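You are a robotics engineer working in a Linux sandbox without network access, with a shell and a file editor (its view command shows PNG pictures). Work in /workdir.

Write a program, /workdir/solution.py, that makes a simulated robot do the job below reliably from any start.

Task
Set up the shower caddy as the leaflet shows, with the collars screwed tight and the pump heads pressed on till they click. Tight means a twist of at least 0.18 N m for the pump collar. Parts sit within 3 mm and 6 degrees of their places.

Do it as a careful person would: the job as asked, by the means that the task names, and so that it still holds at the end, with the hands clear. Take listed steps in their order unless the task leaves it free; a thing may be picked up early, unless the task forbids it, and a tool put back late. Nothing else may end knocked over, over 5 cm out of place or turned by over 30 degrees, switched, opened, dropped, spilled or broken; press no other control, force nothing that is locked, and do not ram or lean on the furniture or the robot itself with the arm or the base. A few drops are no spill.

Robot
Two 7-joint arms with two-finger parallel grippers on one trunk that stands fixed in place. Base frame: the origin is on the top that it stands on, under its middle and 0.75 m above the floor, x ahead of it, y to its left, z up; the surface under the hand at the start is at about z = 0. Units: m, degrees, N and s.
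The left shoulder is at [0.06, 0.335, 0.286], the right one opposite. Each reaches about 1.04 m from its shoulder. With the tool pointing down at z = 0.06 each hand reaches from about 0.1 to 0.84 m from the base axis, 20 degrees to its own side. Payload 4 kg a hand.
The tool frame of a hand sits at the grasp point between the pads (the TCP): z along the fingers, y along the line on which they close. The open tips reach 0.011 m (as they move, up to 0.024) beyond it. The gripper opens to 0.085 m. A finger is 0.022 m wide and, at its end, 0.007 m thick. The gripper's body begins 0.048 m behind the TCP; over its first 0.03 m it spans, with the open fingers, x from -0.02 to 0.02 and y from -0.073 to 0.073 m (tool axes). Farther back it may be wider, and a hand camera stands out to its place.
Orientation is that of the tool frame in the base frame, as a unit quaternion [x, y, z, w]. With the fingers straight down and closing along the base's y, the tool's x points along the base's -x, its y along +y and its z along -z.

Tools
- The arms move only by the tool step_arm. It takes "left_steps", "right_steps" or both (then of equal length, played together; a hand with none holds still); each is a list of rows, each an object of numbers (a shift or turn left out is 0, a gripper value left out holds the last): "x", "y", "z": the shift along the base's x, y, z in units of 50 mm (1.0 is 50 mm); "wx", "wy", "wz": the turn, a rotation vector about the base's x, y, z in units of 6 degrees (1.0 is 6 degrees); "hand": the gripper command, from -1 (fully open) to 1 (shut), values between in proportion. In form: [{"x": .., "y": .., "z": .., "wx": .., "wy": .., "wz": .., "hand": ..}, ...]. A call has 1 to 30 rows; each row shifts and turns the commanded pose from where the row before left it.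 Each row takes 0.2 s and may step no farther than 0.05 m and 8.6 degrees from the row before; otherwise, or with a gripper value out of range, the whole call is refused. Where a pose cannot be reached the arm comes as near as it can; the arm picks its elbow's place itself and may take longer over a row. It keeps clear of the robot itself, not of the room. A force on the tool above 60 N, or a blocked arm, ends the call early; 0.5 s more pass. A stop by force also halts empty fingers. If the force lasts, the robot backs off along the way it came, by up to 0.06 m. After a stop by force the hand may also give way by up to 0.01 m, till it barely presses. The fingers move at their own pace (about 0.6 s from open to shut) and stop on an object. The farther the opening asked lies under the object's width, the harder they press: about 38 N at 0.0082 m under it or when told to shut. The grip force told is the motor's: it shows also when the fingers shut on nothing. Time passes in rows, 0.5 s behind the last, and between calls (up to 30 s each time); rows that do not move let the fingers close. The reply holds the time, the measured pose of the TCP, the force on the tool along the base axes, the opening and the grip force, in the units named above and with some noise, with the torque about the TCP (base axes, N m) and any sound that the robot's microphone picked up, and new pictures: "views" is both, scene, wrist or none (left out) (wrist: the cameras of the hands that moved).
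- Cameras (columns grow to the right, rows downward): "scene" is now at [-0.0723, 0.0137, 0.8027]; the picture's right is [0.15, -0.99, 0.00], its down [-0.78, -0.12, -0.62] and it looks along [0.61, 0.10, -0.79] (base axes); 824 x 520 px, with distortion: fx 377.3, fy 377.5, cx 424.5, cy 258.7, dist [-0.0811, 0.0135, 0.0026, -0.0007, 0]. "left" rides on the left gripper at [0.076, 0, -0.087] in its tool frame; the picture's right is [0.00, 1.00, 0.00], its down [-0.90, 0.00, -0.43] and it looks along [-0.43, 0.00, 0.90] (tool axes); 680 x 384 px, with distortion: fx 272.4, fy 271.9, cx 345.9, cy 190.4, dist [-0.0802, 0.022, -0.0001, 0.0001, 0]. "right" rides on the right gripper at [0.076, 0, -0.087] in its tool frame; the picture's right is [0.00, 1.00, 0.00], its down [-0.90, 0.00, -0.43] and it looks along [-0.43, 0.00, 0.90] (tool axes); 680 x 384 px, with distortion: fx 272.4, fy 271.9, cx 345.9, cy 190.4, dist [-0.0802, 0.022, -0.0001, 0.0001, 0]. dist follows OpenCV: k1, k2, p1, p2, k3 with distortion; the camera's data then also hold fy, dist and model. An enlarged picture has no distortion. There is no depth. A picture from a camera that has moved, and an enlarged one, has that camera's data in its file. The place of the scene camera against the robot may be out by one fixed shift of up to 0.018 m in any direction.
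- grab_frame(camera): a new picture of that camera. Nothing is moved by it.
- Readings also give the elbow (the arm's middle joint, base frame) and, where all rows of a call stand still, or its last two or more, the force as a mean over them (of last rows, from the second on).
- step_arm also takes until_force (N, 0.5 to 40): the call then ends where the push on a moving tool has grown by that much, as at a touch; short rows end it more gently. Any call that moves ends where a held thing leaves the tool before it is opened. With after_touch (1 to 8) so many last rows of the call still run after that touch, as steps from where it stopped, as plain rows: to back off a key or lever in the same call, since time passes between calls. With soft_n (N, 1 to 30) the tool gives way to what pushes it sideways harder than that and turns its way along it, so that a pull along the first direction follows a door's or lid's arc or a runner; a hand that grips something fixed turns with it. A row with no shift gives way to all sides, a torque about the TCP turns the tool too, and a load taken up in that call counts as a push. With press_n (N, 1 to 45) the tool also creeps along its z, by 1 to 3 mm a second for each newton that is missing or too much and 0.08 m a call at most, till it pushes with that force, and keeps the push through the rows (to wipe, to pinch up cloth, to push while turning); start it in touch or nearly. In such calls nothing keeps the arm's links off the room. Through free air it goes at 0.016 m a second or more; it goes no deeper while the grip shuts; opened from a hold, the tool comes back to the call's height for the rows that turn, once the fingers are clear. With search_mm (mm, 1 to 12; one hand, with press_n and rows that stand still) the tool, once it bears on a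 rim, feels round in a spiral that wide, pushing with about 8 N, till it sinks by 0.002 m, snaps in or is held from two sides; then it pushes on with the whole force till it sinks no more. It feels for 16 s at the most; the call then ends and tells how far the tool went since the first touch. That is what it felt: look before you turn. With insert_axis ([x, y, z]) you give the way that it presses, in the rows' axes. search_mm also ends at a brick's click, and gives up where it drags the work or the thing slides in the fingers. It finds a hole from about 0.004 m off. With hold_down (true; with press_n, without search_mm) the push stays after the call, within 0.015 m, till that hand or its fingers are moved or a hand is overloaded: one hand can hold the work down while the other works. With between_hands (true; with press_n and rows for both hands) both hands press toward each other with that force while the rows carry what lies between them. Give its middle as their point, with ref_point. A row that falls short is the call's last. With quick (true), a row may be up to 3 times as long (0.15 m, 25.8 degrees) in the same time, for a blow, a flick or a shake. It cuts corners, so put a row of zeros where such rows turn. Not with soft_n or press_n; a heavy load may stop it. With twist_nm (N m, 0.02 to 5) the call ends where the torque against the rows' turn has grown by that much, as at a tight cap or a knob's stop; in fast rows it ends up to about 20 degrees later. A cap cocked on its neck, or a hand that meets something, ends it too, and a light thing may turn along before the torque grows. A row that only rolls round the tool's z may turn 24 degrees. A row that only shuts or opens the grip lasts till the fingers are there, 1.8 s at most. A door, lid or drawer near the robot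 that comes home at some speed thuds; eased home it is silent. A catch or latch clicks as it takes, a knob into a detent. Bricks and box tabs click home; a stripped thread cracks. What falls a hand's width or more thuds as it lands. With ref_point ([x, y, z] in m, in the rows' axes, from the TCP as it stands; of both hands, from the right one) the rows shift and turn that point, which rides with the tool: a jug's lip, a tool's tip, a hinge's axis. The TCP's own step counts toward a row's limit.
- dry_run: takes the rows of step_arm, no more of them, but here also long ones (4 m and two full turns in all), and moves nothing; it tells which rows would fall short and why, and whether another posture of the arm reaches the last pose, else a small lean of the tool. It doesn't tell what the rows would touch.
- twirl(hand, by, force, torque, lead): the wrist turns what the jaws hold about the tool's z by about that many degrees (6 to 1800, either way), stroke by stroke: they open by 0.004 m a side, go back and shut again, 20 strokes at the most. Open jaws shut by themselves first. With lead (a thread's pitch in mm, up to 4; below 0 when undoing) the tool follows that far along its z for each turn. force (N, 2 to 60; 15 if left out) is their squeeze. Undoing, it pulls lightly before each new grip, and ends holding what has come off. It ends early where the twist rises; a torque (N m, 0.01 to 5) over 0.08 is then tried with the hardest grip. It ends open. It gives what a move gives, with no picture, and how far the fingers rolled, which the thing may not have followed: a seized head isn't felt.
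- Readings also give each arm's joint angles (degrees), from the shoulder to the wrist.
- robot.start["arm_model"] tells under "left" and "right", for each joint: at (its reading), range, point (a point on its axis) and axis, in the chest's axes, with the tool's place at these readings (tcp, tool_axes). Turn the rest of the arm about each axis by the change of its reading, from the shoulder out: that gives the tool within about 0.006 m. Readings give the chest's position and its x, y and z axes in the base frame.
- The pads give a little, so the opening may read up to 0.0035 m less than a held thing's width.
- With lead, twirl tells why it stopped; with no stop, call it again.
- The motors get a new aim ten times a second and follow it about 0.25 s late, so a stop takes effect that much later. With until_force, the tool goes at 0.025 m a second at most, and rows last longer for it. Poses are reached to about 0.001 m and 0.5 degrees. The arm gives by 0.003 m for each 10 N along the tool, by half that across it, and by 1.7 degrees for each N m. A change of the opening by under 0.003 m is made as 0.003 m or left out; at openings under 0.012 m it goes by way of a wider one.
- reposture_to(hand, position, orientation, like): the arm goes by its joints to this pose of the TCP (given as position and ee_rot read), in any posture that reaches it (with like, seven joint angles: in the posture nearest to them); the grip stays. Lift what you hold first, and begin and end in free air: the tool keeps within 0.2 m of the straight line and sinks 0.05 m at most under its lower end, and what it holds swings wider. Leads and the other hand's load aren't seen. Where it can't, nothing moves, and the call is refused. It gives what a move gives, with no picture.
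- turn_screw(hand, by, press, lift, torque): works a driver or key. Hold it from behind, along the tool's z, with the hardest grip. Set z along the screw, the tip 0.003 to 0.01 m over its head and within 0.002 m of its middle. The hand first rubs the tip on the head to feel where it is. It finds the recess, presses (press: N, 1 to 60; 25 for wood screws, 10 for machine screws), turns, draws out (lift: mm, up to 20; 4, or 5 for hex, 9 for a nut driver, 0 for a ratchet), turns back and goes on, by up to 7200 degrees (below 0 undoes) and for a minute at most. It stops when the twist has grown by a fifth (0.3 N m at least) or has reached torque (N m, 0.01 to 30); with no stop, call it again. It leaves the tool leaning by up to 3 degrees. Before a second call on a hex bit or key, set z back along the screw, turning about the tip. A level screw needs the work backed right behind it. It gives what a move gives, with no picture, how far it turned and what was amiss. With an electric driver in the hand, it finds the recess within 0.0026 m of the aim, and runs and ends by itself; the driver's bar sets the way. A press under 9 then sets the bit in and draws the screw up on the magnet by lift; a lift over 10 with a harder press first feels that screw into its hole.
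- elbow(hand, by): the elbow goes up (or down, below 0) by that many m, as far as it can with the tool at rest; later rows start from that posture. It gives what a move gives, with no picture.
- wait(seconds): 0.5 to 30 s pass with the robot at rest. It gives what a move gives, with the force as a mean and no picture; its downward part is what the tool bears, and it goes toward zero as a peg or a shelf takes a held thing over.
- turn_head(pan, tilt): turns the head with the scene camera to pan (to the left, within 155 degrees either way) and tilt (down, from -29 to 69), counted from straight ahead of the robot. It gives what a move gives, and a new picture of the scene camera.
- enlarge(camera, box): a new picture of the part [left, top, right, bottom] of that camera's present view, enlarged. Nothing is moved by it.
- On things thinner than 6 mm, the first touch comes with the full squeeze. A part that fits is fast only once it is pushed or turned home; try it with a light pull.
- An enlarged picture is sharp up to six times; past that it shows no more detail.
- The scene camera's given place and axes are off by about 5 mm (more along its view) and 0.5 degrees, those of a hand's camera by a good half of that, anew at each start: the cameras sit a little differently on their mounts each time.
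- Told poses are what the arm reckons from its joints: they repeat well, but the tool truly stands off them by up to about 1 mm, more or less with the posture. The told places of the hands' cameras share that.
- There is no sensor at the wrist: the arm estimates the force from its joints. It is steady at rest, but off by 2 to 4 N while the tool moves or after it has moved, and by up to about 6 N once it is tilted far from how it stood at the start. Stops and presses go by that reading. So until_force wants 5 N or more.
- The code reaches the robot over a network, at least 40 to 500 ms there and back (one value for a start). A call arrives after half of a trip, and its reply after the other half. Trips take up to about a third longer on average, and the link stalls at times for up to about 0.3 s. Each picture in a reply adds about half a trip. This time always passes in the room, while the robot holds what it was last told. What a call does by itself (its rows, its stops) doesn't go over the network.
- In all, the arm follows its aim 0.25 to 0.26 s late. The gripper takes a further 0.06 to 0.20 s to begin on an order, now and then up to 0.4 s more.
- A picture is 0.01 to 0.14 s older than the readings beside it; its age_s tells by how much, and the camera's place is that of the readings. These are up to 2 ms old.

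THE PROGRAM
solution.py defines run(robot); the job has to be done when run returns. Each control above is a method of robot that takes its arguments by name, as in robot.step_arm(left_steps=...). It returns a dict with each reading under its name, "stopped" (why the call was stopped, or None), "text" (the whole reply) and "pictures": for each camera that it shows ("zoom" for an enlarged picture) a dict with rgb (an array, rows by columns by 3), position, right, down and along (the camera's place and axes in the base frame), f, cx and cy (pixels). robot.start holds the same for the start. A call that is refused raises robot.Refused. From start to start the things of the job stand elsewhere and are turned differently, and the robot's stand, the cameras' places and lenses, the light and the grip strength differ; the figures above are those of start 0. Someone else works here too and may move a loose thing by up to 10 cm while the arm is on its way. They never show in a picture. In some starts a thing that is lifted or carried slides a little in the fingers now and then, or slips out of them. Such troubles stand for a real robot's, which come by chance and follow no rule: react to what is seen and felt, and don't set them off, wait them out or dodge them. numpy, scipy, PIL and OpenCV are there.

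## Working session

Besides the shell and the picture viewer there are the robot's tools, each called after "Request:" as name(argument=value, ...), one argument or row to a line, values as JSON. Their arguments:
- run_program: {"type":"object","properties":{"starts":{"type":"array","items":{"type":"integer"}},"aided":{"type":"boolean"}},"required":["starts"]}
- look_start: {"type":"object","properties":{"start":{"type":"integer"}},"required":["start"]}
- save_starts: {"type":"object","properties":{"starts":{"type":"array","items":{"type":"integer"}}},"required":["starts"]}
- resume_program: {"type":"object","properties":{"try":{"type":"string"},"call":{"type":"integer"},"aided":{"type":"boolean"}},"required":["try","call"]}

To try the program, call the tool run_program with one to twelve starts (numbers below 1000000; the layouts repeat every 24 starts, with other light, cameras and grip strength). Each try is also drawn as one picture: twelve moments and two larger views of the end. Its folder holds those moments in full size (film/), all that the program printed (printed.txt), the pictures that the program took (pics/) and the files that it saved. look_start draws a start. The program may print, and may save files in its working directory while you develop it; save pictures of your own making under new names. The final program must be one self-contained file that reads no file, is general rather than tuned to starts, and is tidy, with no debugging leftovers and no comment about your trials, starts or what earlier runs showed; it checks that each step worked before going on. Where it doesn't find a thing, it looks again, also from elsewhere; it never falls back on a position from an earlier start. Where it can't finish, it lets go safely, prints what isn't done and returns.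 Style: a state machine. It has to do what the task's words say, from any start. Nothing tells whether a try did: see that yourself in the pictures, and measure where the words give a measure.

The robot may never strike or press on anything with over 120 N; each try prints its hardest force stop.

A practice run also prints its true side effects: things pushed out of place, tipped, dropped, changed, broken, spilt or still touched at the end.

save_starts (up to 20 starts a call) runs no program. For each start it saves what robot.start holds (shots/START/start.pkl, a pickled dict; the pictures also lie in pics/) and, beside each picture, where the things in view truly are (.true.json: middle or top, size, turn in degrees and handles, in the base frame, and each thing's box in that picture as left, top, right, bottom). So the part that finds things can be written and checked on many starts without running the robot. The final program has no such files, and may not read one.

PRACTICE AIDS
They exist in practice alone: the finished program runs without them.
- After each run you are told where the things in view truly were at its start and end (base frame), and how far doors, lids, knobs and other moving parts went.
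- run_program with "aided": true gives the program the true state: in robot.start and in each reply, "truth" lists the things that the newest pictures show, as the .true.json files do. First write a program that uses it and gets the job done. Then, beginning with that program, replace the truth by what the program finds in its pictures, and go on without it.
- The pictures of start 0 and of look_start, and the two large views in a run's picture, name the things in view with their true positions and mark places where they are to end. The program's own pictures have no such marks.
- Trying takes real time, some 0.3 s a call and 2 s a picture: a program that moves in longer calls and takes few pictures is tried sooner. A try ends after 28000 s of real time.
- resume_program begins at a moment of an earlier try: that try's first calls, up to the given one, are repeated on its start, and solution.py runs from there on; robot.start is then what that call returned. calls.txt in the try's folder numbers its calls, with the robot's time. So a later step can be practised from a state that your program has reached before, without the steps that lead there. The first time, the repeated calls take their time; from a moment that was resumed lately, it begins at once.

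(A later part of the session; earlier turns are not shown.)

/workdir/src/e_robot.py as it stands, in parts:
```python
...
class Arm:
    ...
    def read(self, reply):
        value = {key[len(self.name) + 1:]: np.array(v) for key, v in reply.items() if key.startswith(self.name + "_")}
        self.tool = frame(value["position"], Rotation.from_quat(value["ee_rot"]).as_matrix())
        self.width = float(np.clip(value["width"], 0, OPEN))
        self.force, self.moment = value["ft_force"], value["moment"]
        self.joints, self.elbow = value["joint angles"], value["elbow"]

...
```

Request:
run_program(
  starts=[51,52,71,53,50,56,60],
  aided=true,
)

```text
start 51: the program ran to its end; ended at 1367 s after 620 calls; force stops 1, the hardest at 60 N; side effects: none; picture: runs/024_start51/film.png
truly, at the start (base frame, m): shower caddy middle [0.495, -0.1, 0.015], turned -14.0 degrees; refill bottle middle [0.407, -0.378, 0.068], turned 92.0 degrees; pump tube middle [0.405, 0.195, 0.084], turned 90.0 degrees; name plate middle [0.48, -0.301, 0.021], turned 92.0 degrees; refill bottle middle [0.406, -0.264, 0.068], turned 131.0 degrees; pump tube middle [0.405, 0.27, 0.084], turned 90.0 degrees; name plate middle [0.484, -0.451, 0.021], turned 92.0 degrees; refill bottle middle [0.375, -0.478, 0.068], turned 27.0 degrees; pump tube middle [0.405, 0.345, 0.084], turned 90.0 degrees; name plate middle [0.482, -0.376, 0.021], turned 92.0 degrees; drip dish middle [0.606, -0.494, 0.021], turned 110.0 degrees; soap grid middle [0.602, -0.371, 0.02], turned -175.0 degrees; olive soap middle [0.632, -0.28, 0.023], turned 86.0 degrees; hand brush middle [0.347, 0.266, 0.044], turned -131.0 degrees; pump collar middle [0.615, 0.162, 0.019], turned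 -147.0 degrees; pump head middle [0.54, 0.195, 0.032], turned 90.0 degrees
truly, at the end (base frame, m): shower caddy middle [0.495, -0.102, 0.015], turned -14.0 degrees; refill bottle middle [0.374, -0.057, 0.064], turned 166.0 degrees; pump tube middle [0.374, -0.057, 0.086], turned 77.0 degrees; name plate middle [0.362, -0.107, 0.035], turned 166.0 degrees; refill bottle middle [0.447, -0.075, 0.064], turned 76.0 degrees; pump tube middle [0.447, -0.075, 0.086], turned 61.0 degrees; name plate middle [0.435, -0.124, 0.035], turned -13.0 degrees; refill bottle middle [0.52, -0.092, 0.064], turned 76.0 degrees; pump tube middle [0.52, -0.092, 0.086], turned 47.0 degrees; name plate middle [0.507, -0.142, 0.035], turned -13.0 degrees; drip dish middle [0.62, -0.131, 0.033], turned 167.0 degrees; soap grid middle [0.619, -0.131, 0.045], turned -13.0 degrees; olive soap middle [0.62, -0.131, 0.063], turned 167.0 degrees; hand brush middle [0.57, -0.104, 0.052], turned -15.0 degrees; pump collar middle [0.374, -0.057, 0.115], turned 169.0 degrees; pump head middle [0.518, -0.102, 0.155], turned -15.0 degrees
head: it does not sit in its place
head: it does not sit in its place
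head: it does not sit in its place
the caddy is set up

start 52: the program ran to its end; ended at 1139 s after 490 calls; force stops 0; side effects: none; picture: runs/024_start52/film.png
truly, at the start (base frame, m): shower caddy middle [0.524, -0.098, 0.015], turned 98.0 degrees; refill bottle middle [0.424, -0.406, 0.068], turned -124.0 degrees; pump tube middle [0.412, 0.152, 0.084], turned 88.0 degrees; name plate middle [0.48, -0.345, 0.021], turned 90.0 degrees; refill bottle middle [0.398, -0.319, 0.068], turned -142.0 degrees; pump tube middle [0.414, 0.227, 0.084], turned 88.0 degrees; name plate middle [0.48, -0.495, 0.021], turned 90.0 degrees; refill bottle middle [0.409, -0.61, 0.025], turned 14.0 degrees; pump tube middle [0.417, 0.302, 0.084], turned 88.0 degrees; name plate middle [0.48, -0.42, 0.021], turned 90.0 degrees; drip dish middle [0.55, -0.511, 0.023], turned 57.0 degrees; soap grid middle [0.57, -0.415, 0.02], turned 90.0 degrees; olive soap middle [0.62, -0.326, 0.023], turned -120.0 degrees; hand brush middle [0.619, 0.32, 0.054], turned 132.0 degrees; pump collar middle [0.476, 0.149, 0.019], turned 88.0 degrees; pump head middle [0.547, 0.147, 0.032], turned 88.0 degrees
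truly, at the end (base frame, m): shower caddy middle [0.524, -0.098, 0.015], turned 98.0 degrees; refill bottle middle [0.526, -0.227, 0.064], turned -82.0 degrees; pump tube middle [0.526, -0.227, 0.086], turned 38.0 degrees; name plate middle [0.577, -0.221, 0.035], turned 98.0 degrees; refill bottle middle [0.517, -0.153, 0.064], turned -82.0 degrees; pump tube middle [0.517, -0.153, 0.086], turned 53.0 degrees; name plate middle [0.567, -0.145, 0.035], turned 98.0 degrees; refill bottle middle [0.506, -0.078, 0.064], turned 8.0 degrees; pump tube middle [0.506, -0.079, 0.086], turned 49.0 degrees; name plate middle [0.557, -0.071, 0.035], turned 98.0 degrees; drip dish middle [0.508, 0.03, 0.033], turned 98.0 degrees; soap grid middle [0.508, 0.03, 0.045], turned 98.0 degrees; olive soap middle [0.508, 0.03, 0.063], turned -82.0 degrees; hand brush middle [0.5, -0.027, 0.052], turned -82.0 degrees; pump collar middle [0.517, -0.153, 0.115], turned 107.0 degrees; pump head middle [0.536, -0.225, 0.155], turned 98.0 degrees
the caddy is set up

start 71: the program ran to its end; ended at 4218 s after 2019 calls; force stops 0; side effects: none; picture: runs/024_start71/film.png
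truly, at the start (base frame, m): shower caddy middle [0.466, -0.05, 0.015], turned 135.0 degrees; refill bottle middle [0.471, -0.379, 0.068], turned 98.0 degrees; pump tube middle [0.41, 0.194, 0.084], turned 88.0 degrees; name plate middle [0.515, -0.302, 0.021], turned 90.0 degrees; refill bottle middle [0.44, -0.302, 0.068], turned 90.0 degrees; pump tube middle [0.412, 0.269, 0.084], turned 88.0 degrees; name plate middle [0.515, -0.452, 0.021], turned 90.0 degrees; refill bottle middle [0.362, -0.533, 0.025], turned -53.0 degrees; pump tube middle [0.414, 0.344, 0.084], turned 88.0 degrees; name plate middle [0.515, -0.377, 0.021], turned 90.0 degrees; drip dish middle [0.597, -0.495, 0.023], turned -66.0 degrees; soap grid middle [0.605, -0.372, 0.02], turned 90.0 degrees; olive soap middle [0.617, -0.274, 0.023], turned -56.0 degrees; hand brush middle [0.607, 0.264, 0.054], turned 88.0 degrees; pump collar middle [0.477, 0.215, 0.019], turned -77.0 degrees; pump head middle [0.545, 0.19, 0.032], turned 88.0 degrees
truly, at the end (base frame, m): shower caddy middle [0.466, -0.05, 0.015], turned 135.0 degrees; refill bottle middle [0.357, -0.496, 0.051], turned -153.0 degrees; pump tube middle [0.34, -0.503, 0.064], turned 56.0 degrees; name plate middle [0.515, -0.302, 0.021], turned 90.0 degrees; refill bottle middle [0.493, -0.098, 0.064], turned 46.0 degrees; pump tube middle [0.44, -0.045, 0.086], turned 65.0 degrees; name plate middle [0.515, -0.452, 0.021], turned 90.0 degrees; refill bottle middle [0.44, -0.045, 0.064], turned -133.0 degrees; pump tube middle [0.493, -0.098, 0.086], turned 48.0 degrees; name plate middle [0.515, -0.377, 0.021], turned 90.0 degrees; drip dish middle [0.597, -0.495, 0.023], turned -66.0 degrees; soap grid middle [0.605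, -0.372, 0.02], turned 90.0 degrees; olive soap middle [0.617, -0.274, 0.023], turned -56.0 degrees; hand brush middle [0.606, 0.263, 0.054], turned 88.0 degrees; pump collar middle [0.493, -0.098, 0.115], turned -127.0 degrees; pump head middle [0.561, -0.162, 0.027], turned 140.0 degrees
head: it does not go in
head: it does not go in
head: it does not go in
head: it does not sit in its place
collar: it can't be taken out again, but does not seem to sit quite right
head: it does not sit in its place
collar: it can't be taken out again, but does not seem to sit quite right
head: it does not sit in its place
collar: it can't be taken out again, but does not seem to sit quite right
head: there is no way to move it
head: there is no way to move it
head: there is no way to move it
collar: it can't be taken out again, but does not seem to sit quite right
head: it had to be slid along
collar: it can't be taken out again, but does not seem to sit quite right
head: there is no way to move it
head: it is not to be found
collar: it can't be taken out again, but does not seem to sit quite right
head: it is not to be found
not done: head, head, head, teal plate, purple plate, orange plate, dish, grid, soap, brush

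start 53: the program ran to its end; ended at 2096 s after 924 calls; force stops 1, the hardest at 73 N; side effects: none; picture: runs/024_start53/film.png
truly, at the start (base frame, m): shower caddy middle [0.577, -0.014, 0.015], turned -39.0 degrees; refill bottle middle [0.687, -0.305, 0.068], turned -172.0 degrees; pump tube middle [0.293, 0.084, 0.084], turned 134.0 degrees; name plate middle [0.689, -0.223, 0.021], turned 135.0 degrees; refill bottle middle [0.625, -0.236, 0.068], turned 132.0 degrees; pump tube middle [0.241, 0.138, 0.084], turned 134.0 degrees; name plate middle [0.795, -0.329, 0.021], turned 135.0 degrees; refill bottle middle [0.74, -0.427, 0.068], turned 6.0 degrees; pump tube middle [0.189, 0.192, 0.084], turned 134.0 degrees; name plate middle [0.742, -0.276, 0.021], turned 135.0 degrees; drip dish middle [0.859, -0.265, 0.023], turned 135.0 degrees; soap grid middle [0.803, -0.209, 0.02], turned 135.0 degrees; olive soap middle [0.75, -0.156, 0.023], turned 135.0 degrees; hand brush middle [0.327, 0.359, 0.054], turned -29.0 degrees; pump collar middle [0.342, 0.096, 0.019], turned 134.0 degrees; pump head middle [0.391, 0.178, 0.032], turned 134.0 degrees
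truly, at the end (base frame, m): shower caddy middle [0.577, -0.014, 0.015], turned -39.0 degrees; refill bottle middle [0.488, 0.079, 0.064], turned -129.0 degrees; pump tube middle [0.487, 0.079, 0.086], turned 127.0 degrees; name plate middle [0.455, 0.039, 0.035], turned 140.0 degrees; refill bottle middle [0.546, 0.031, 0.064], turned 51.0 degrees; pump tube middle [0.546, 0.031, 0.086], turned 97.0 degrees; name plate middle [0.513, -0.008, 0.035], turned 140.0 degrees; refill bottle middle [0.604, -0.016, 0.064], turned -39.0 degrees; pump tube middle [0.604, -0.017, 0.086], turned 71.0 degrees; name plate middle [0.571, -0.056, 0.035], turned 141.0 degrees; drip dish middle [0.677, -0.095, 0.033], turned 141.0 degrees; soap grid middle [0.677, -0.095, 0.045], turned 140.0 degrees; olive soap middle [0.678, -0.094, 0.063], turned 141.0 degrees; hand brush middle [0.643, -0.049, 0.052], turned 143.0 degrees; pump collar middle [0.604, -0.016, 0.115], turned 17.0 degrees; pump head middle [0.598, -0.025, 0.155], turned -40.0 degrees
head: it does not sit in its place
head: it had to be slid along
head: it does not sit in its place
soap: it is off the middle
soap: it is off the middle
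the caddy is set up

start 50: the program ran to its end; ended at 1583 s after 623 calls; force stops 0; side effects: none; picture: runs/024_start50/film.png
truly, at the start (base frame, m): shower caddy middle [0.487, -0.096, 0.015], turned 179.0 degrees; refill bottle middle [0.405, -0.37, 0.068], turned 90.0 degrees; pump tube middle [0.405, 0.195, 0.084], turned 90.0 degrees; name plate middle [0.48, -0.295, 0.021], turned 90.0 degrees; refill bottle middle [0.426, -0.187, 0.043], turned 169.0 degrees; pump tube middle [0.405, 0.27, 0.084], turned 90.0 degrees; name plate middle [0.48, -0.445, 0.021], turned 90.0 degrees; refill bottle middle [0.458, -0.543, 0.025], turned 133.0 degrees; pump tube middle [0.405, 0.345, 0.084], turned 90.0 degrees; name plate middle [0.48, -0.37, 0.021], turned 90.0 degrees; drip dish middle [0.628, -0.483, 0.023], turned -138.0 degrees; soap grid middle [0.605, -0.372, 0.02], turned -11.0 degrees; olive soap middle [0.532, -0.256, 0.023], turned 86.0 degrees; hand brush middle [0.595, 0.323, 0.054], turned 178.0 degrees; pump collar middle [0.623, 0.167, 0.019], turned -106.0 degrees; pump head middle [0.54, 0.195, 0.032], turned 90.0 degrees
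truly, at the end (base frame, m): shower caddy middle [0.487, -0.097, 0.015], turned 180.0 degrees; refill bottle middle [0.615, -0.112, 0.064], turned 89.0 degrees; pump tube middle [0.466, -0.112, 0.086], turned -164.0 degrees; name plate middle [0.615, -0.061, 0.035], turned 180.0 degrees; refill bottle middle [0.54, -0.113, 0.064], turned 90.0 degrees; pump tube middle [0.615, -0.113, 0.086], turned 44.0 degrees; name plate middle [0.541, -0.061, 0.035], turned 180.0 degrees; refill bottle middle [0.466, -0.112, 0.064], turned 90.0 degrees; pump tube middle [0.54, -0.113, 0.086], turned 34.0 degrees; name plate middle [0.466, -0.06, 0.035], turned 180.0 degrees; drip dish middle [0.359, -0.096, 0.033], turned -1.0 degrees; soap grid middle [0.359, -0.096, 0.045], turned -2.0 degrees; olive soap middle [0.359, -0.095, 0.063], turned 180.0 degrees; hand brush middle [0.413, -0.111, 0.052], turned -1.0 degrees; pump collar middle [0.54, -0.113, 0.115], turned -143.0 degrees; pump head middle [0.615, -0.102, 0.155], turned 180.0 degrees
teal bottle: the right arm was stopped: stopped in row 5 (right hand): the held thing left the tool; the commanded pose is now the measured one
tube: the right arm was stopped: stopped in row 9 (right hand): the held thing left the tool; the commanded pose is now the measured one
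collar: the left arm was stopped: stopped in row 10 (left hand): the held thing left the tool; the commanded pose is now the measured one
the caddy is set up

start 56: the program ran to its end; ended at 1564 s after 576 calls; force stops 0; side effects: none; picture: runs/024_start56/film.png
truly, at the start (base frame, m): shower caddy middle [0.528, -0.038, 0.015], turned 89.0 degrees; refill bottle middle [0.376, -0.401, 0.068], turned -36.0 degrees; pump tube middle [0.405, 0.195, 0.084], turned 90.0 degrees; name plate middle [0.48, -0.295, 0.021], turned 90.0 degrees; refill bottle middle [0.44, -0.172, 0.025], turned -97.0 degrees; pump tube middle [0.405, 0.27, 0.084], turned 90.0 degrees; name plate middle [0.48, -0.445, 0.021], turned 90.0 degrees; refill bottle middle [0.408, -0.509, 0.063], turned 138.0 degrees; pump tube middle [0.405, 0.345, 0.084], turned 90.0 degrees; name plate middle [0.48, -0.37, 0.021], turned 90.0 degrees; drip dish middle [0.542, -0.457, 0.023], turned -160.0 degrees; soap grid middle [0.57, -0.365, 0.02], turned 90.0 degrees; olive soap middle [0.543, -0.266, 0.023], turned -169.0 degrees; hand brush middle [0.338, 0.363, 0.044], turned -22.0 degrees; pump collar middle [0.627, 0.214, 0.019], turned -47.0 degrees; pump head middle [0.54, 0.195, 0.032], turned 90.0 degrees
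truly, at the end (base frame, m): shower caddy middle [0.528, -0.039, 0.015], turned 89.0 degrees; refill bottle middle [0.511, -0.167, 0.064], turned -1.0 degrees; pump tube middle [0.511, -0.167, 0.086], turned 48.0 degrees; name plate middle [0.562, -0.167, 0.035], turned 89.0 degrees; refill bottle middle [0.512, -0.092, 0.064], turned 89.0 degrees; pump tube middle [0.513, -0.092, 0.086], turned 60.0 degrees; name plate middle [0.563, -0.092, 0.035], turned 89.0 degrees; refill bottle middle [0.514, -0.017, 0.064], turned -91.0 degrees; pump tube middle [0.514, -0.017, 0.086], turned 61.0 degrees; name plate middle [0.564, -0.018, 0.035], turned 89.0 degrees; drip dish middle [0.53, 0.09, 0.033], turned -91.0 degrees; soap grid middle [0.529, 0.09, 0.045], turned 89.0 degrees; olive soap middle [0.53, 0.09, 0.063], turned -91.0 degrees; hand brush middle [0.515, 0.034, 0.052], turned 90.0 degrees; pump collar middle [0.511, -0.167, 0.115], turned -103.0 degrees; pump head middle [0.524, -0.017, 0.155], turned 89.0 degrees
head: it does not go in
grid: it has slipped out of the fingers
the caddy is set up

start 60: the program ran to its end; ended at 1264 s after 501 calls; force stops 0; side effects: none; picture: runs/024_start60/film.png
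truly, at the start (base frame, m): shower caddy middle [0.484, -0.081, 0.015], turned 164.0 degrees; refill bottle middle [0.292, -0.386, 0.025], turned 30.0 degrees; pump tube middle [0.407, 0.189, 0.084], turned 90.0 degrees; name plate middle [0.482, -0.292, 0.021], turned 93.0 degrees; refill bottle middle [0.393, -0.185, 0.025], turned -75.0 degrees; pump tube middle [0.407, 0.264, 0.084], turned 90.0 degrees; name plate middle [0.491, -0.441, 0.021], turned 93.0 degrees; refill bottle middle [0.493, -0.538, 0.025], turned -43.0 degrees; pump tube middle [0.407, 0.339, 0.084], turned 90.0 degrees; name plate middle [0.487, -0.367, 0.021], turned 93.0 degrees; drip dish middle [0.559, -0.465, 0.023], turned -16.0 degrees; soap grid middle [0.576, -0.356, 0.02], turned 93.0 degrees; olive soap middle [0.545, -0.258, 0.023], turned 116.0 degrees; hand brush middle [0.601, 0.298, 0.054], turned 32.0 degrees; pump collar middle [0.472, 0.189, 0.019], turned 90.0 degrees; pump head middle [0.542, 0.188, 0.032], turned 90.0 degrees
truly, at the end (base frame, m): shower caddy middle [0.484, -0.081, 0.015], turned 164.0 degrees; refill bottle middle [0.603, -0.13, 0.064], turned -106.0 degrees; pump tube middle [0.604, -0.129, 0.086], turned 43.0 degrees; name plate middle [0.617, -0.081, 0.035], turned -16.0 degrees; refill bottle middle [0.531, -0.109, 0.064], turned -15.0 degrees; pump tube middle [0.531, -0.11, 0.086], turned 55.0 degrees; name plate middle [0.545, -0.061, 0.035], turned 164.0 degrees; refill bottle middle [0.459, -0.089, 0.064], turned -105.0 degrees; pump tube middle [0.459, -0.09, 0.086], turned 44.0 degrees; name plate middle [0.472, -0.04, 0.035], turned 164.0 degrees; drip dish middle [0.361, -0.047, 0.033], turned -16.0 degrees; soap grid middle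 [0.361, -0.047, 0.045], turned 165.0 degrees; olive soap middle [0.361, -0.045, 0.063], turned 164.0 degrees; hand brush middle [0.41, -0.076, 0.052], turned 164.0 degrees; pump collar middle [0.459, -0.089, 0.115], turned 106.0 degrees; pump head middle [0.606, -0.119, 0.155], turned 165.0 degrees
the caddy is set up
```

```bash
cd /workdir; grep -h "fixfind \(tub\|leaf\)" runs/024_*/log.txt | cut -c1-100; cat dev/brief.sh; grep -n "SETBACK" runs/024_start71/log.txt | head -8 | cut -c1-150
```

```text
[27 60s]   fixfind leaflet [287.3, -48.2, 0.0] y0.0 t0.0 p0.74 2s
[27 60s]   fixfind tub [156.6, -548.0, -0.0] y-179.1 t0.0 p0.50 1s
[27 54s]   fixfind leaflet [294.4, -57.7, 0.0] y2.5 t0.0 p0.77 2s
[27 54s]   fixfind tub [156.1, -549.3, -0.0] y0.8 t0.0 p0.49 1s
[27 52s]   fixfind leaflet [300.1, -16.7, 0.0] y11.9 t0.0 p0.76 3s
[27 52s]   fixfind tub [155.8, -598.1, -0.0] y-179.2 t0.0 p0.49 2s
[27 59s]   fixfind leaflet [385.4, -171.1, 0.0] y43.6 t0.0 p0.78 3s
[27 59s]   fixfind tub [636.7, -632.7, -0.0] y-134.5 t0.0 p0.53 2s
[27 67s]   fixfind leaflet [316.4, -55.0, 0.0] y-8.6 t0.0 p0.77 2s
[27 67s]   fixfind tub [155.6, -550.2, 0.0] y-179.8 t0.0 p0.51 1s
[27 56s]   fixfind leaflet [286.6, -48.5, 0.0] y0.3 t0.0 p0.75 3s
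[27 56s]   fixfind tub [156.5, -548.9, -0.0] y0.3 t0.0 p0.50 1s
[27 52s]   fixfind leaflet [285.9, -51.6, 0.0] y1.9 t0.0 p0.78 2s
[27 52s]   fixfind tub [154.8, -549.7, -0.0] y-179.7 t0.0 p0.51 1s
#!/bin/bash
# brief.sh RUN from to : compact story between call numbers
awk -F'[][ ]' -v a=$2 -v b=$3 '$2>=a && $2<=b' /workdir/runs/$1/log.txt | grep -E "${4:-==|DROP|SETBACK|GIVEUP|note|held|STATE (set|drag)}" | sed -e 's/ cpu.*//; s/; the commanded.*//; s/stopped in row/row/; s/ [0-9]*s\]/]/; s/, .insert_axis.: \[0, 0, -1\]//; s/ as the tool got//; s/  */ /g; s/, /,/g; s/ open [0-9./]*//g' | cut -c1-${5:-175}
198:[280 802s] SETBACK head in lower : it does not go in
216:[297 832s] SETBACK head in lower : it does not go in
233:[312 872s] SETBACK head in lower : it does not go in
268:[339 914s] SETBACK head in check : it does not sit in its place
359:[485 1176s] SETBACK head in check : it does not sit in its place
489:[715 1608s] SETBACK head in check : it does not sit in its place
637:[990 2145s] SETBACK head in plan : there is no way to move it
674:[1069 2300s] SETBACK head in plan : there is no way to move it
```

```bash
cd /workdir && dev/brief.sh 024_start71 130 340 . 200 | grep -v "look\|grip \|sight caddy" | awk -F'[][]' '($2>=130 && $2<=150) || ($2>=186 && $2<=215) || $2>=262'
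```

```text
[132] held tube #[131,132] firm p0.79 loose p0.79 [0.3,0.8,0.6] [-0.0,0.4,-0.0] firm (0.73:1.3/0.81:1.2) TRUE[-0.1,1.0,-1.0] t1 y60.0
[132] sight teal bottle #[131] d[0.3,-0.2,0.0] r[-0.0,-0.0,0.0] p0.76 (0.76:0.6) c0.75 TRUE[0.1,1.3,0.3] t0 y-135.0
[133] feel met=False tool [546.2,-149.6,249.4] y-44.5 t173.2 part [547.4,-151.6,221.5] y-29.5 t0.3 F[0.2,-0.8,-0.6]
[134] feel met=False tool [546.2,-149.4,147.1] y-44.5 t173.5 part [547.2,-151.4,119.2] y-29.5 t0.3 F[-1.8,1.1,1.9]
[138] sight tube #[137,138] d[-0.9,-1.2,0.0] r[0.2,0.5,-0.0] p0.65 (0.63:1.3/0.64:1.0) c0.50 TRUE[0.5,1.2,-0.4] t0 y60.0
[138] == tube left cost 0.1 lean 0 w 14 from [414.7,343.8,116.0] y-1.8 t0.0
[143] sight tube #[142,143] d[-0.5,-0.1,-0.1] r[0.0,0.6,-0.0] p0.70 (0.69:1.5/0.69:1.9) c0.24 TRUE[0.2,0.3,0.2] t0 y88.0
[144] feel met=False tool [415.7,343.0,143.8] y-1.8 t179.3 part F[-0.2,-0.9,-0.1]
[189] held collar #[188,189] firm p0.67 loose p0.71 [0.5,0.8,-0.5] [-0.2,0.3,-0.7] firm (0.68:1.1/0.62:0.9)
[189] sight teal bottle #[188] d[-0.5,-0.5,0.1] r[0.0,-0.0,0.1] p0.83 (0.83:0.8) c0.64 TRUE[-0.2,0.8,0.2] t0 y-135.0
[190] feel met=False tool [546.6,-150.7,181.3] y-44.6 t179.8 part [546.8,-151.4,156.9] y90.4 t0.3 F[-0.1,-0.6,-1.1]
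[191] feel met=False tool [546.1,-150.7,138.9] y-45.1 t179.7 part [546.4,-151.6,114.5] y89.9 t0.3 F[0.0,0.8,2.3]
[195] sight collar #[194,195] d[-0.6,-0.6,-0.4] r[0.6,-0.5,-0.0] p0.66 (0.63:1.3/0.67:1.1) c0.09
[195] STATE tighten
[197] feel met=False tool [546.7,-151.3,137.5] y-44.5 t180.0 part F[1.2,0.4,0.8]
[198] twirl left {'by': 720,'force': 20,'torque': 0.33,'lead': 3} fingers rolled: 720.0|strokes: 6 F [-0.1,-0.2,-1.2] w 0.0508
[201] twirl left {'by': 720,'force': 20,'torque': 0.33,'lead': 3} fingers rolled: 354.0|strokes: 5|stopped: the twist at the wrist rose to the torque asked for F [0.0,1.1,-1.2] w 0.0504
[205] sight collar #[204,205] d[-0.5,-0.2,0.2] r[-0.9,-0.1,-0.0] p0.71 (0.70:1.3/0.69:1.3) c-0.10
[205] == collar left cost 1.0 lean 7 w 34 from [477.7,214.4,9.9] y-69.0 t0.0
[210] sight collar #[209,210] d[0.1,0.1,-0.1] r[0.0,-0.1,0.0] p0.61 (0.61:1.2/0.00:0.0) c0.23 TRUE[-0.8,0.5,-0.1] t0 y-77.0
[211] feel met=False tool [479.0,214.2,34.9] y-9.0 t172.8 part F[0.1,-1.1,-0.5]
[263] sight collar #[262,263] d[-0.1,-0.4,0.5] r[-1.9,-0.2,-0.0] p0.69 (0.65:1.3/0.71:1.2) c-0.10
[263] == head right cost 0.4 lean 0 w 24 from [535.0,190.0,21.9] y-1.8 t0.0
[268] sight head #[267,268] d[-1.1,0.1,0.3] r[-0.1,-0.1,-0.2] p0.74 (0.73:1.5/0.71:1.6) c0.43 TRUE[0.4,0.3,0.1] t0 y88.0
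[269] feel met=False tool [534.6,189.6,50.5] y-2.2 t179.4 part F[-0.8,0.6,1.6]
[275] held head #[274,275] firm p0.73 loose p0.72 [-0.1,-0.2,0.2] [1.3,-0.8,-1.5] firm (0.74:1.4/0.56:0.4) TRUE[-0.1,0.4,1.0] t1 y137.0
[275] sight teal bottle #[274] d[-0.4,0.1,0.1] r[0.0,-0.0,0.9] p0.84 (0.84:0.6) c0.61 TRUE[-0.0,0.5,0.2] t0 y-133.0
[276] feel met=False tool [546.0,-150.5,187.1] y44.8 t179.6 part [545.5,-151.0,158.9] y44.9 t0.3 F[-2.8,-0.3,2.2]
[277] step_arm right {'until_force': 6} row 5 (right hand): FORCE F [-1.5,1.0,3.6] w 0.0237
[277] feel met=True tool [547.3,-150.0,181.1] y45.3 t179.5 part [546.6,-150.3,152.9] y45.4 t0.4 F[-1.5,1.0,3.6]
[278] push (17,1.6) {} tool [548.1,-149.3,180.7] y45.3 t179.3 part [547.5,-149.5,152.5] y45.4 t0.4 F[-4.2,0.7,16.6]
[279] push (2,1.8) {} tool [547.0,-149.5,181.4] y45.3 t179.5 part [546.3,-149.8,153.2] y45.4 t0.4 F[-1.5,0.3,2.3]
[280] SETBACK head in lower : it does not go in
[280] STATE recover
[281] == head right cost 0.1 lean 0 w 24 from [546.4,-150.0,163.5] y45.4 t0.4
[284] held head #[283,284] firm p0.67 loose p0.74 [-1.1,0.4,0.0] [1.1,-4.1,-1.3] SLID (0.74:1.4/0.60:0.4) TRUE[0.2,0.9,0.7] t4 y136.0
[289] held head #[283,284,286,288] firm p0.56 loose p0.66 [-0.3,0.5,-0.9] [0.9,-3.3,-0.7] SLID (0.72:1.4/0.48:0.4/0.63:1.3/0.54:1.1) TRUE[-0.4,0.5,-0.4] t4 y136.0
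[289] sight teal bottle #[283] d[-0.3,0.2,0.1] r[0.0,-0.0,0.7] p0.85 (0.85:0.6) c0.65 TRUE[0.0,0.8,0.2] t0 y-134.0
[292] held head #[291,292] firm p0.72 loose p0.75 [-0.8,-0.5,0.9] [-0.0,-0.9,-0.3] firm (0.73:1.3/0.54:0.3) TRUE[-0.2,0.6,-0.3] t1 y136.0
[292] sight teal bottle #[291] d[-0.4,0.2,0.1] r[0.0,-0.0,0.7] p0.84 (0.84:0.6) c0.52 TRUE[0.1,0.6,0.2] t0 y-134.0
[293] feel met=False tool [545.4,-150.8,185.7] y44.0 t176.4 part [546.0,-150.7,158.1] y44.9 t0.2 F[-3.1,-0.7,1.1]
[294] step_arm right {'until_force': 6} row 5 (right hand): FORCE F [-3.2,-1.4,2.1] w 0.0237
[294] feel met=True tool [545.8,-151.0,180.2] y44.5 t176.2 part [546.3,-150.7,152.6] y45.4 t0.1 F[-3.2,-1.4,2.1]
[295] push (17,1.6) {} tool [546.3,-150.5,180.0] y44.5 t175.8 part [547.0,-150.1,152.4] y45.4 t0.6 F[-5.6,-2.3,17.7]
[296] push (2,1.8) {} tool [545.2,-150.8,180.5] y44.5 t176.2 part [545.7,-150.5,152.9] y45.4 t0.1 F[-2.1,0.2,1.3]
[297] SETBACK head in lower : it does not go in
[297] STATE recover
[298] == head right cost 0.1 lean 4 w 24 from [545.9,-150.5,163.2] y45.4 t0.1
[301] held head #[300,301] firm p0.72 loose p0.73 [-1.0,-0.0,0.6] [0.3,-1.2,-0.4] firm (0.72:1.3/0.58:0.3) TRUE[-0.3,0.1,0.1] t1 y136.0
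[306] held head #[300,301,303,305] firm p0.64 loose p0.63 [0.4,0.4,-0.9] [-0.2,-0.2,-0.6] firm (0.70:1.3/0.39:0.3/0.58:1.4/0.57:1.3) TRUE[-0.6,-0.0,-0.5] t1 y136.0
[306] sight teal bottle #[300] d[-0.5,0.3,-0.0] r[-0.0,-0.0,0.1] p0.59 (0.59:0.6) c0.54 TRUE[0.1,0.5,10.3] t0 y-134.0
[307] feel met=False tool [545.1,-150.7,185.4] y44.0 t176.2 part [545.7,-150.5,158.3] y44.9 t0.2 F[-2.9,1.3,2.5]
[308] step_arm right {'until_force': 6} row 5 (right hand): FORCE F [-1.7,-0.9,3.2] w 0.0237
[308] feel met=True tool [545.8,-150.1,180.6] y44.0 t176.1 part [546.6,-150.1,153.5] y44.9 t0.5 F[-1.7,-0.9,3.2]
[309] push (17,1.6) {} tool [546.2,-150.1,180.4] y44.1 t175.7 part [547.2,-150.0,153.4] y45.0 t0.7 F[-4.3,-0.9,16.0]
[310] step_arm right {'press_n': 17,'search_mm': 4} the right tool went since the first touch: [-0.0008,-0.0044,-0.0008] F [-0.8,2.7,9.8] w 0.0237
[310] push (17,1) {'search_mm': 4} tool [545.5,-154.5,179.3] y44.2 t175.3 part [546.7,-154.5,152.3] y45.0 t1.3 F[-0.8,2.7,9.8]
[311] push (2,1.8) {} tool [543.7,-155.7,181.1] y44.2 t175.8 part [544.8,-155.9,154.1] y45.0 t1.1 F[-1.1,0.0,2.0]
[312] SETBACK head in lower : it does not go in
[312] STATE recover
[313] STATE take_stock
[314] step_arm right {} heard: thud F [-1.4,0.5,0.3] w 0.0237
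[317] sight collar #[315,316,317] d[-1.5,1.3,-1.6] r[-0.4,-0.6,-0.0] p0.06 (0.06:1.4/0.00:0.0/0.06:1.4) c-0.97 UNFIT
[317] sight collar #[315,316,317] d[0.3,-0.4,-0.8] r[0.5,1.6,0.0] p0.73 (0.72:1.2/0.00:0.0/0.72:1.2) c-0.13 TRUE[-0.9,0.7,1.1] t0 y-127.0
[317] sight collar #[315,316,317] d[0.2,-0.1,-0.5] r[0.2,1.4,-0.0] p0.74 (0.74:1.3/0.00:0.0/0.00:0.0) c-0.12
[317] sight head #[315,316,317] d[-0.5,0.1,-0.1] r[1.4,-2.4,-0.2] p0.76 (0.00:0.0/0.76:1.7/0.00:0.0) c0.68
[317] sight head #[315,316,317] d[-0.3,0.4,-0.1] r[2.5,-2.9,0.1] p0.75 (0.69:0.6/0.73:1.7/0.00:0.0) c0.68
[317] sight teal plate #[315,316,317] d[-0.2,-0.1,-0.0] r[-0.9,-0.0,-0.9] p0.81 (0.79:1.3/0.00:0.0/0.79:1.3) c0.54 TRUE[0.4,0.8,0.0] t0 y90.0
[317] sight purple plate #[315,316,317] d[-0.2,-0.1,-0.1] r[0.6,0.2,0.6] p0.73 (0.00:0.0/0.00:0.0/0.73:1.3) c0.54 TRUE[-0.0,1.3,0.0] t0 y90.0
[317] sight orange plate #[315,316,317] d[-0.2,-0.1,-0.1] r[-0.3,-0.1,-0.2] p0.69 (0.45:0.4/0.00:0.0/0.73:1.3) c0.65 TRUE[0.2,1.0,0.0] t0 y90.0
[317] sight dish #[315,316,317] d[-0.0,-0.5,-0.1] r[0.0,0.1,-0.1] p0.82 (0.00:0.0/0.00:0.0/0.82:2.0) c0.59 TRUE[1.1,0.8,0.2] t17 y-66.0
[317] sight grid #[315,316,317] d[0.1,-0.7,-0.1] r[-0.7,0.3,-0.1] p0.78 (0.79:0.9/0.00:0.0/0.77:1.5) c0.60 TRUE[-0.2,1.0,0.5] t0 y90.0
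[317] sight soap #[315,316,317] d[0.0,-0.4,-0.5] r[0.7,2.3,-0.9] p0.68 (0.65:1.2/0.00:0.0/0.66:1.2) c0.59 TRUE[-0.1,1.1,0.5] t0 y-56.0
[317] sight brush #[315,316,317] d[-0.2,0.3,0.1] r[0.4,-0.1,1.5] p0.56 (0.52:0.6/0.56:1.3/0.00:0.0) c0.59 TRUE[-1.0,0.2,0.0] t0 y88.0
[317] == head right cost 0.1 lean 4 w 24 from [398.7,-460.3,383.3] y1.2 t3.9
[320] held head #[319,320] firm p0.70 loose p0.72 [-1.4,0.1,0.8] [0.9,-1.6,-0.7] firm (0.71:1.3/0.51:0.3) TRUE[-0.4,-0.2,0.1] t1 y135.0
[325] held head #[319,320,322,324] firm p0.63 loose p0.63 [0.4,0.6,-0.6] [1.1,-1.5,-1.9] firm (0.70:1.3/0.42:0.3/0.60:1.3/0.52:1.1) TRUE[-0.5,-0.2,-0.2] t1 y136.0
[325] sight teal bottle #[319] d[2.3,2.0,-0.1] r[-0.0,0.0,-0.0] p0.20 (0.20:0.5) c-0.44 UNFIT
[326] feel met=False tool [547.8,-149.6,185.5] y44.4 t176.0 part [548.4,-149.6,158.6] y45.3 t0.3 F[-1.3,-0.2,2.5]
[327] feel met=False tool [547.9,-148.7,173.0] y44.3 t176.3 part [548.4,-148.9,146.1] y45.3 t0.1 F[-1.0,0.4,2.5]
[328] push (17,1.6) {} tool [547.7,-148.7,141.0] y44.3 t176.3 part [548.2,-148.9,114.1] y45.3 t0.1 F[-0.5,0.3,2.3]
[329] push (2,1.8) {} tool [548.0,-148.5,141.5] y44.4 t176.2 part [548.6,-148.7,114.6] y45.3 t0.2 F[0.2,0.4,2.2]
[333] sight head #[332,333] d[-0.7,2.2,-1.4] r[-0.9,-1.6,-5.2] p0.12 (0.14:1.6/0.01:0.3) c-0.91 UNFIT
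[338] note head [552.1,-134.5,160.8] y-140.4 t17.7 p0.21 c-0.75 s-0.98
[339] SETBACK head in check : it does not sit in its place
[339] STATE recover
[339] STATE take_stock
```

```bash
cd /workdir && cat > scratch/r4.py <<'E'
import re,glob,sys
for d in sorted(sum((glob.glob(f'/workdir/runs/{a}*') for a in sys.argv[1:]),[])):
    try: L=open(d+'/log.txt').read().split('\n')
    except: continue
    out=[];cur=None
    for i,l in enumerate(L):
        if '== ' in l: cur='head' in l
        if not cur: continue
        if 'held head' in l:
            m=re.search(r'TRUE\[(.*?), (.*?), (.*?)\]',l); tz=m and float(m.group(3))
        if 'push (17, 1.6)' in l:
            z=lambda s:float(re.search(r'part \[.*?, .*?, (.*?)\]',s).group(1))
            f=[x for x in L[i-3:i] if 'feel met' in x][-1]
            out.append(f"\n   {l.split()[0][1:]}: {z(f):.1f}>{z(l):.1f}"+(f"({tz:+.1f})" if tz is not None else '')+(' SNAP' if any('snap' in x for x in L[i-3:i]) else ''))
        elif 'search_mm' in l and 'push' in l: out.append(' search')
        elif 'SETBACK' in l: out.append(' !'+l.split(' : ')[1][:18])
        elif 'STATE press' in l: out.append(' P')
        elif 'STATE turn' in l: out.append(' T')
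        elif re.search(r'push \((30|45)',l): out.append(' '+re.search(r'push \((\d+)',l).group(1)+('s' if 'snap' in L[i-1] else ''))
    print(d.split('/')[-1][:3]+d.split('start')[-1].rjust(3),''.join(out).replace('\n  ',' |')[:330])
E
python3 scratch/r4.py 018 020 021 023 024
```

```text
018  1 
018 13  | 237: 153.1>151.6 P 30 45 45s | 262: 152.4>151.5(+0.1) P 30 45s | 286: 152.7>151.2 P 30s
018 18  | 241: 150.9>148.9(+1.2) P 30s P 30 45 45 !the right arm was  | 278: 151.5>148.5 P 30s P 30 45 45 | 315: 151.9>149.1 P 30s
018 19  | 249: 151.2>149.1(+0.5) P 30s | 277: 152.7>150.3 P 30 45s | 301: 152.6>151.7 P 30 45s
018  2  | 252: 153.0>152.7(+0.7) search P 30s | 288: 152.7>151.8 P 30s P | 321: 153.0>152.8 search P 30s
018 22  | 246: 152.2>152.0(+1.4) P 30 45s | 272: 150.8>148.3 P 30s P | 305: 151.1>149.4 P 30s P 30 45 45
018  4  | 252: 153.5>149.4(-0.3) P 30s | 276: 152.5>150.0 P 30s P 30 45 45 | 317: 152.8>148.9 P 30s
018  8  | 239: 153.2>152.8 search P 30s | 271: 152.0>150.9 P 30s | 299: 152.3>152.2(+0.7) P 30 45s
020  0  | 333: 152.6>152.3(+0.9) P 30s | 360: 152.6>150.3 P 30s
020  1  | 293: 152.5>149.6 P 30s !dropped on purpose | 346: 151.2>149.7(+0.8) P 30s !it had to be put d !it does not sit in !it is not to be fo !it had to be put d !it does not sit in !it is not to be fo | 646: 153.4>150.0 P 30s
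020 12 
020 15  | 349: 153.2>153.0(+0.8) search P 30s | 375: 152.3>149.8 P 30s
020 17  | 608: 152.1>149.4(+1.1) P 30s
020  3  !dropped on purpose | 352: 152.4>152.0 P 30 45 45s | 379: 153.0>152.7(+0.4) search P 30s | 425: 151.4>151.2 P 30 45s
020  5  | 584: 152.1>150.4(-0.4) P 30s
020  7  !dropped on purpose | 392: 152.5>150.0(-0.3) P 30s | 421: 152.8>152.6 search P 30s !it had to be put d !it had to be put d !it had to be put d !it had to be put d !it had to be put d !it had to be put d !it had to be put d !it had to be put d !it had to be put d
021 10  | 260: 152.3>152.2(+0.5) P 30 45s | 286: 151.9>150.0 P 30s | 311: 151.0>149.4 P 30s
021 11  | 244: 153.1>150.0(+0.1) P 30s | 270: 151.2>149.2 P 30s | 295: 153.1>152.6 search P 30s
021 14  | 247: 152.1>150.1(+0.6) P 30s | 274: 152.6>150.3 P 30s | 304: 151.8>150.4 !it does not go in | 313: 151.4>150.2 P 30s
021 16  | 273: 151.5>149.7 P 30s !the left arm was s | 350: 152.4>151.6(+0.9) P 30s !it had to be put d | 411: 152.1>149.7 P 30s
021 20  | 235: 152.5>152.6 search P 30s | 261: 152.7>152.2 P 30s !dropped on purpose | 321: 152.4>149.5(+0.1) P 30s
021  6  | 312: 151.9>150.2(+1.0) P 30 45s | 338: 152.3>152.3 P 30s | 363: 152.3>149.2 P 30s
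021  9  | 315: 152.9>150.2 P 30s !dropped on purpose | 374: 151.3>146.7(+0.4)
023 24  | 280: 152.7>152.6(+0.3) search P 30s | 309: 151.2>149.3 P 30s | 334: 152.6>150.2 P 30s
023 25  | 247: 151.2>148.9 P 30s | 273: 151.1>148.9 P 30s | 298: 152.3>148.4(+1.1) P 30s
023 28 
023 29 
023 38  | 237: 151.5>150.0(+0.4) P 30s | 264: 152.5>149.2 P 30s | 291: 152.1>151.6 P 30 45s
023 45  | 271: 152.4>149.5(+0.8) P 30s | 296: 151.2>150.1 P 30s | 321: 152.0>150.7 P 30s
023 47 
024 50  | 340: 152.7>152.6(+0.6) search P 30s | 390: 152.6>152.4 P 30 45 45s | 420: 152.8>152.3 P 30 45 45s
024 51  | 266: 152.7>152.6 search P 30s | 295: 152.9>152.5 P 30 45s | 324: 152.8>150.3(+0.1) !it does not sit in | 389: 152.1>149.9(+0.7) !it does not sit in | 415: 152.5>150.4(+0.4) !it does not sit in | 454: 152.5>149.8(+1.2) P 30s
024 52  | 272: 150.3>144.8(+0.8) SNAP | 292: 151.4>149.6 P 30s | 320: 152.5>149.1 P 30s
024 53  | 265: 153.1>150.6 P 30 45s | 295: 152.4>152.2(+0.8) !it does not sit in | 397: 152.6>152.5 P 30 45 45s !it had to be slid  P 30 45 45 | 609: 152.3>150.9(+0.2) !it does not sit in | 727: 153.4>151.8(-0.8) P 30s
024 56  | 300: 153.3>152.4 !it does not go in | 322: 152.9>150.5 P 30s | 350: 152.2>151.2 P 30s | 378: 152.7>152.6(+0.3) search P 30s
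024 60  | 278: 152.3>152.3(+0.7) P 30 45 45s | 308: 151.5>150.3 P 30s | 336: 151.5>149.7 P 30s
024 71  | 278: 152.9>152.5(+1.0) !it does not go in | 295: 152.6>152.4(-0.3) !it does not go in | 309: 153.5>153.4(-0.5) search !it does not go in | 328: 146.1>114.1(-0.2) !it does not sit in | 472: 146.0>98.0 !it does not sit in | 701: 145.7>107.4 !it does not sit in !there is no way to !there is no way to !there is no way to !it had 
```

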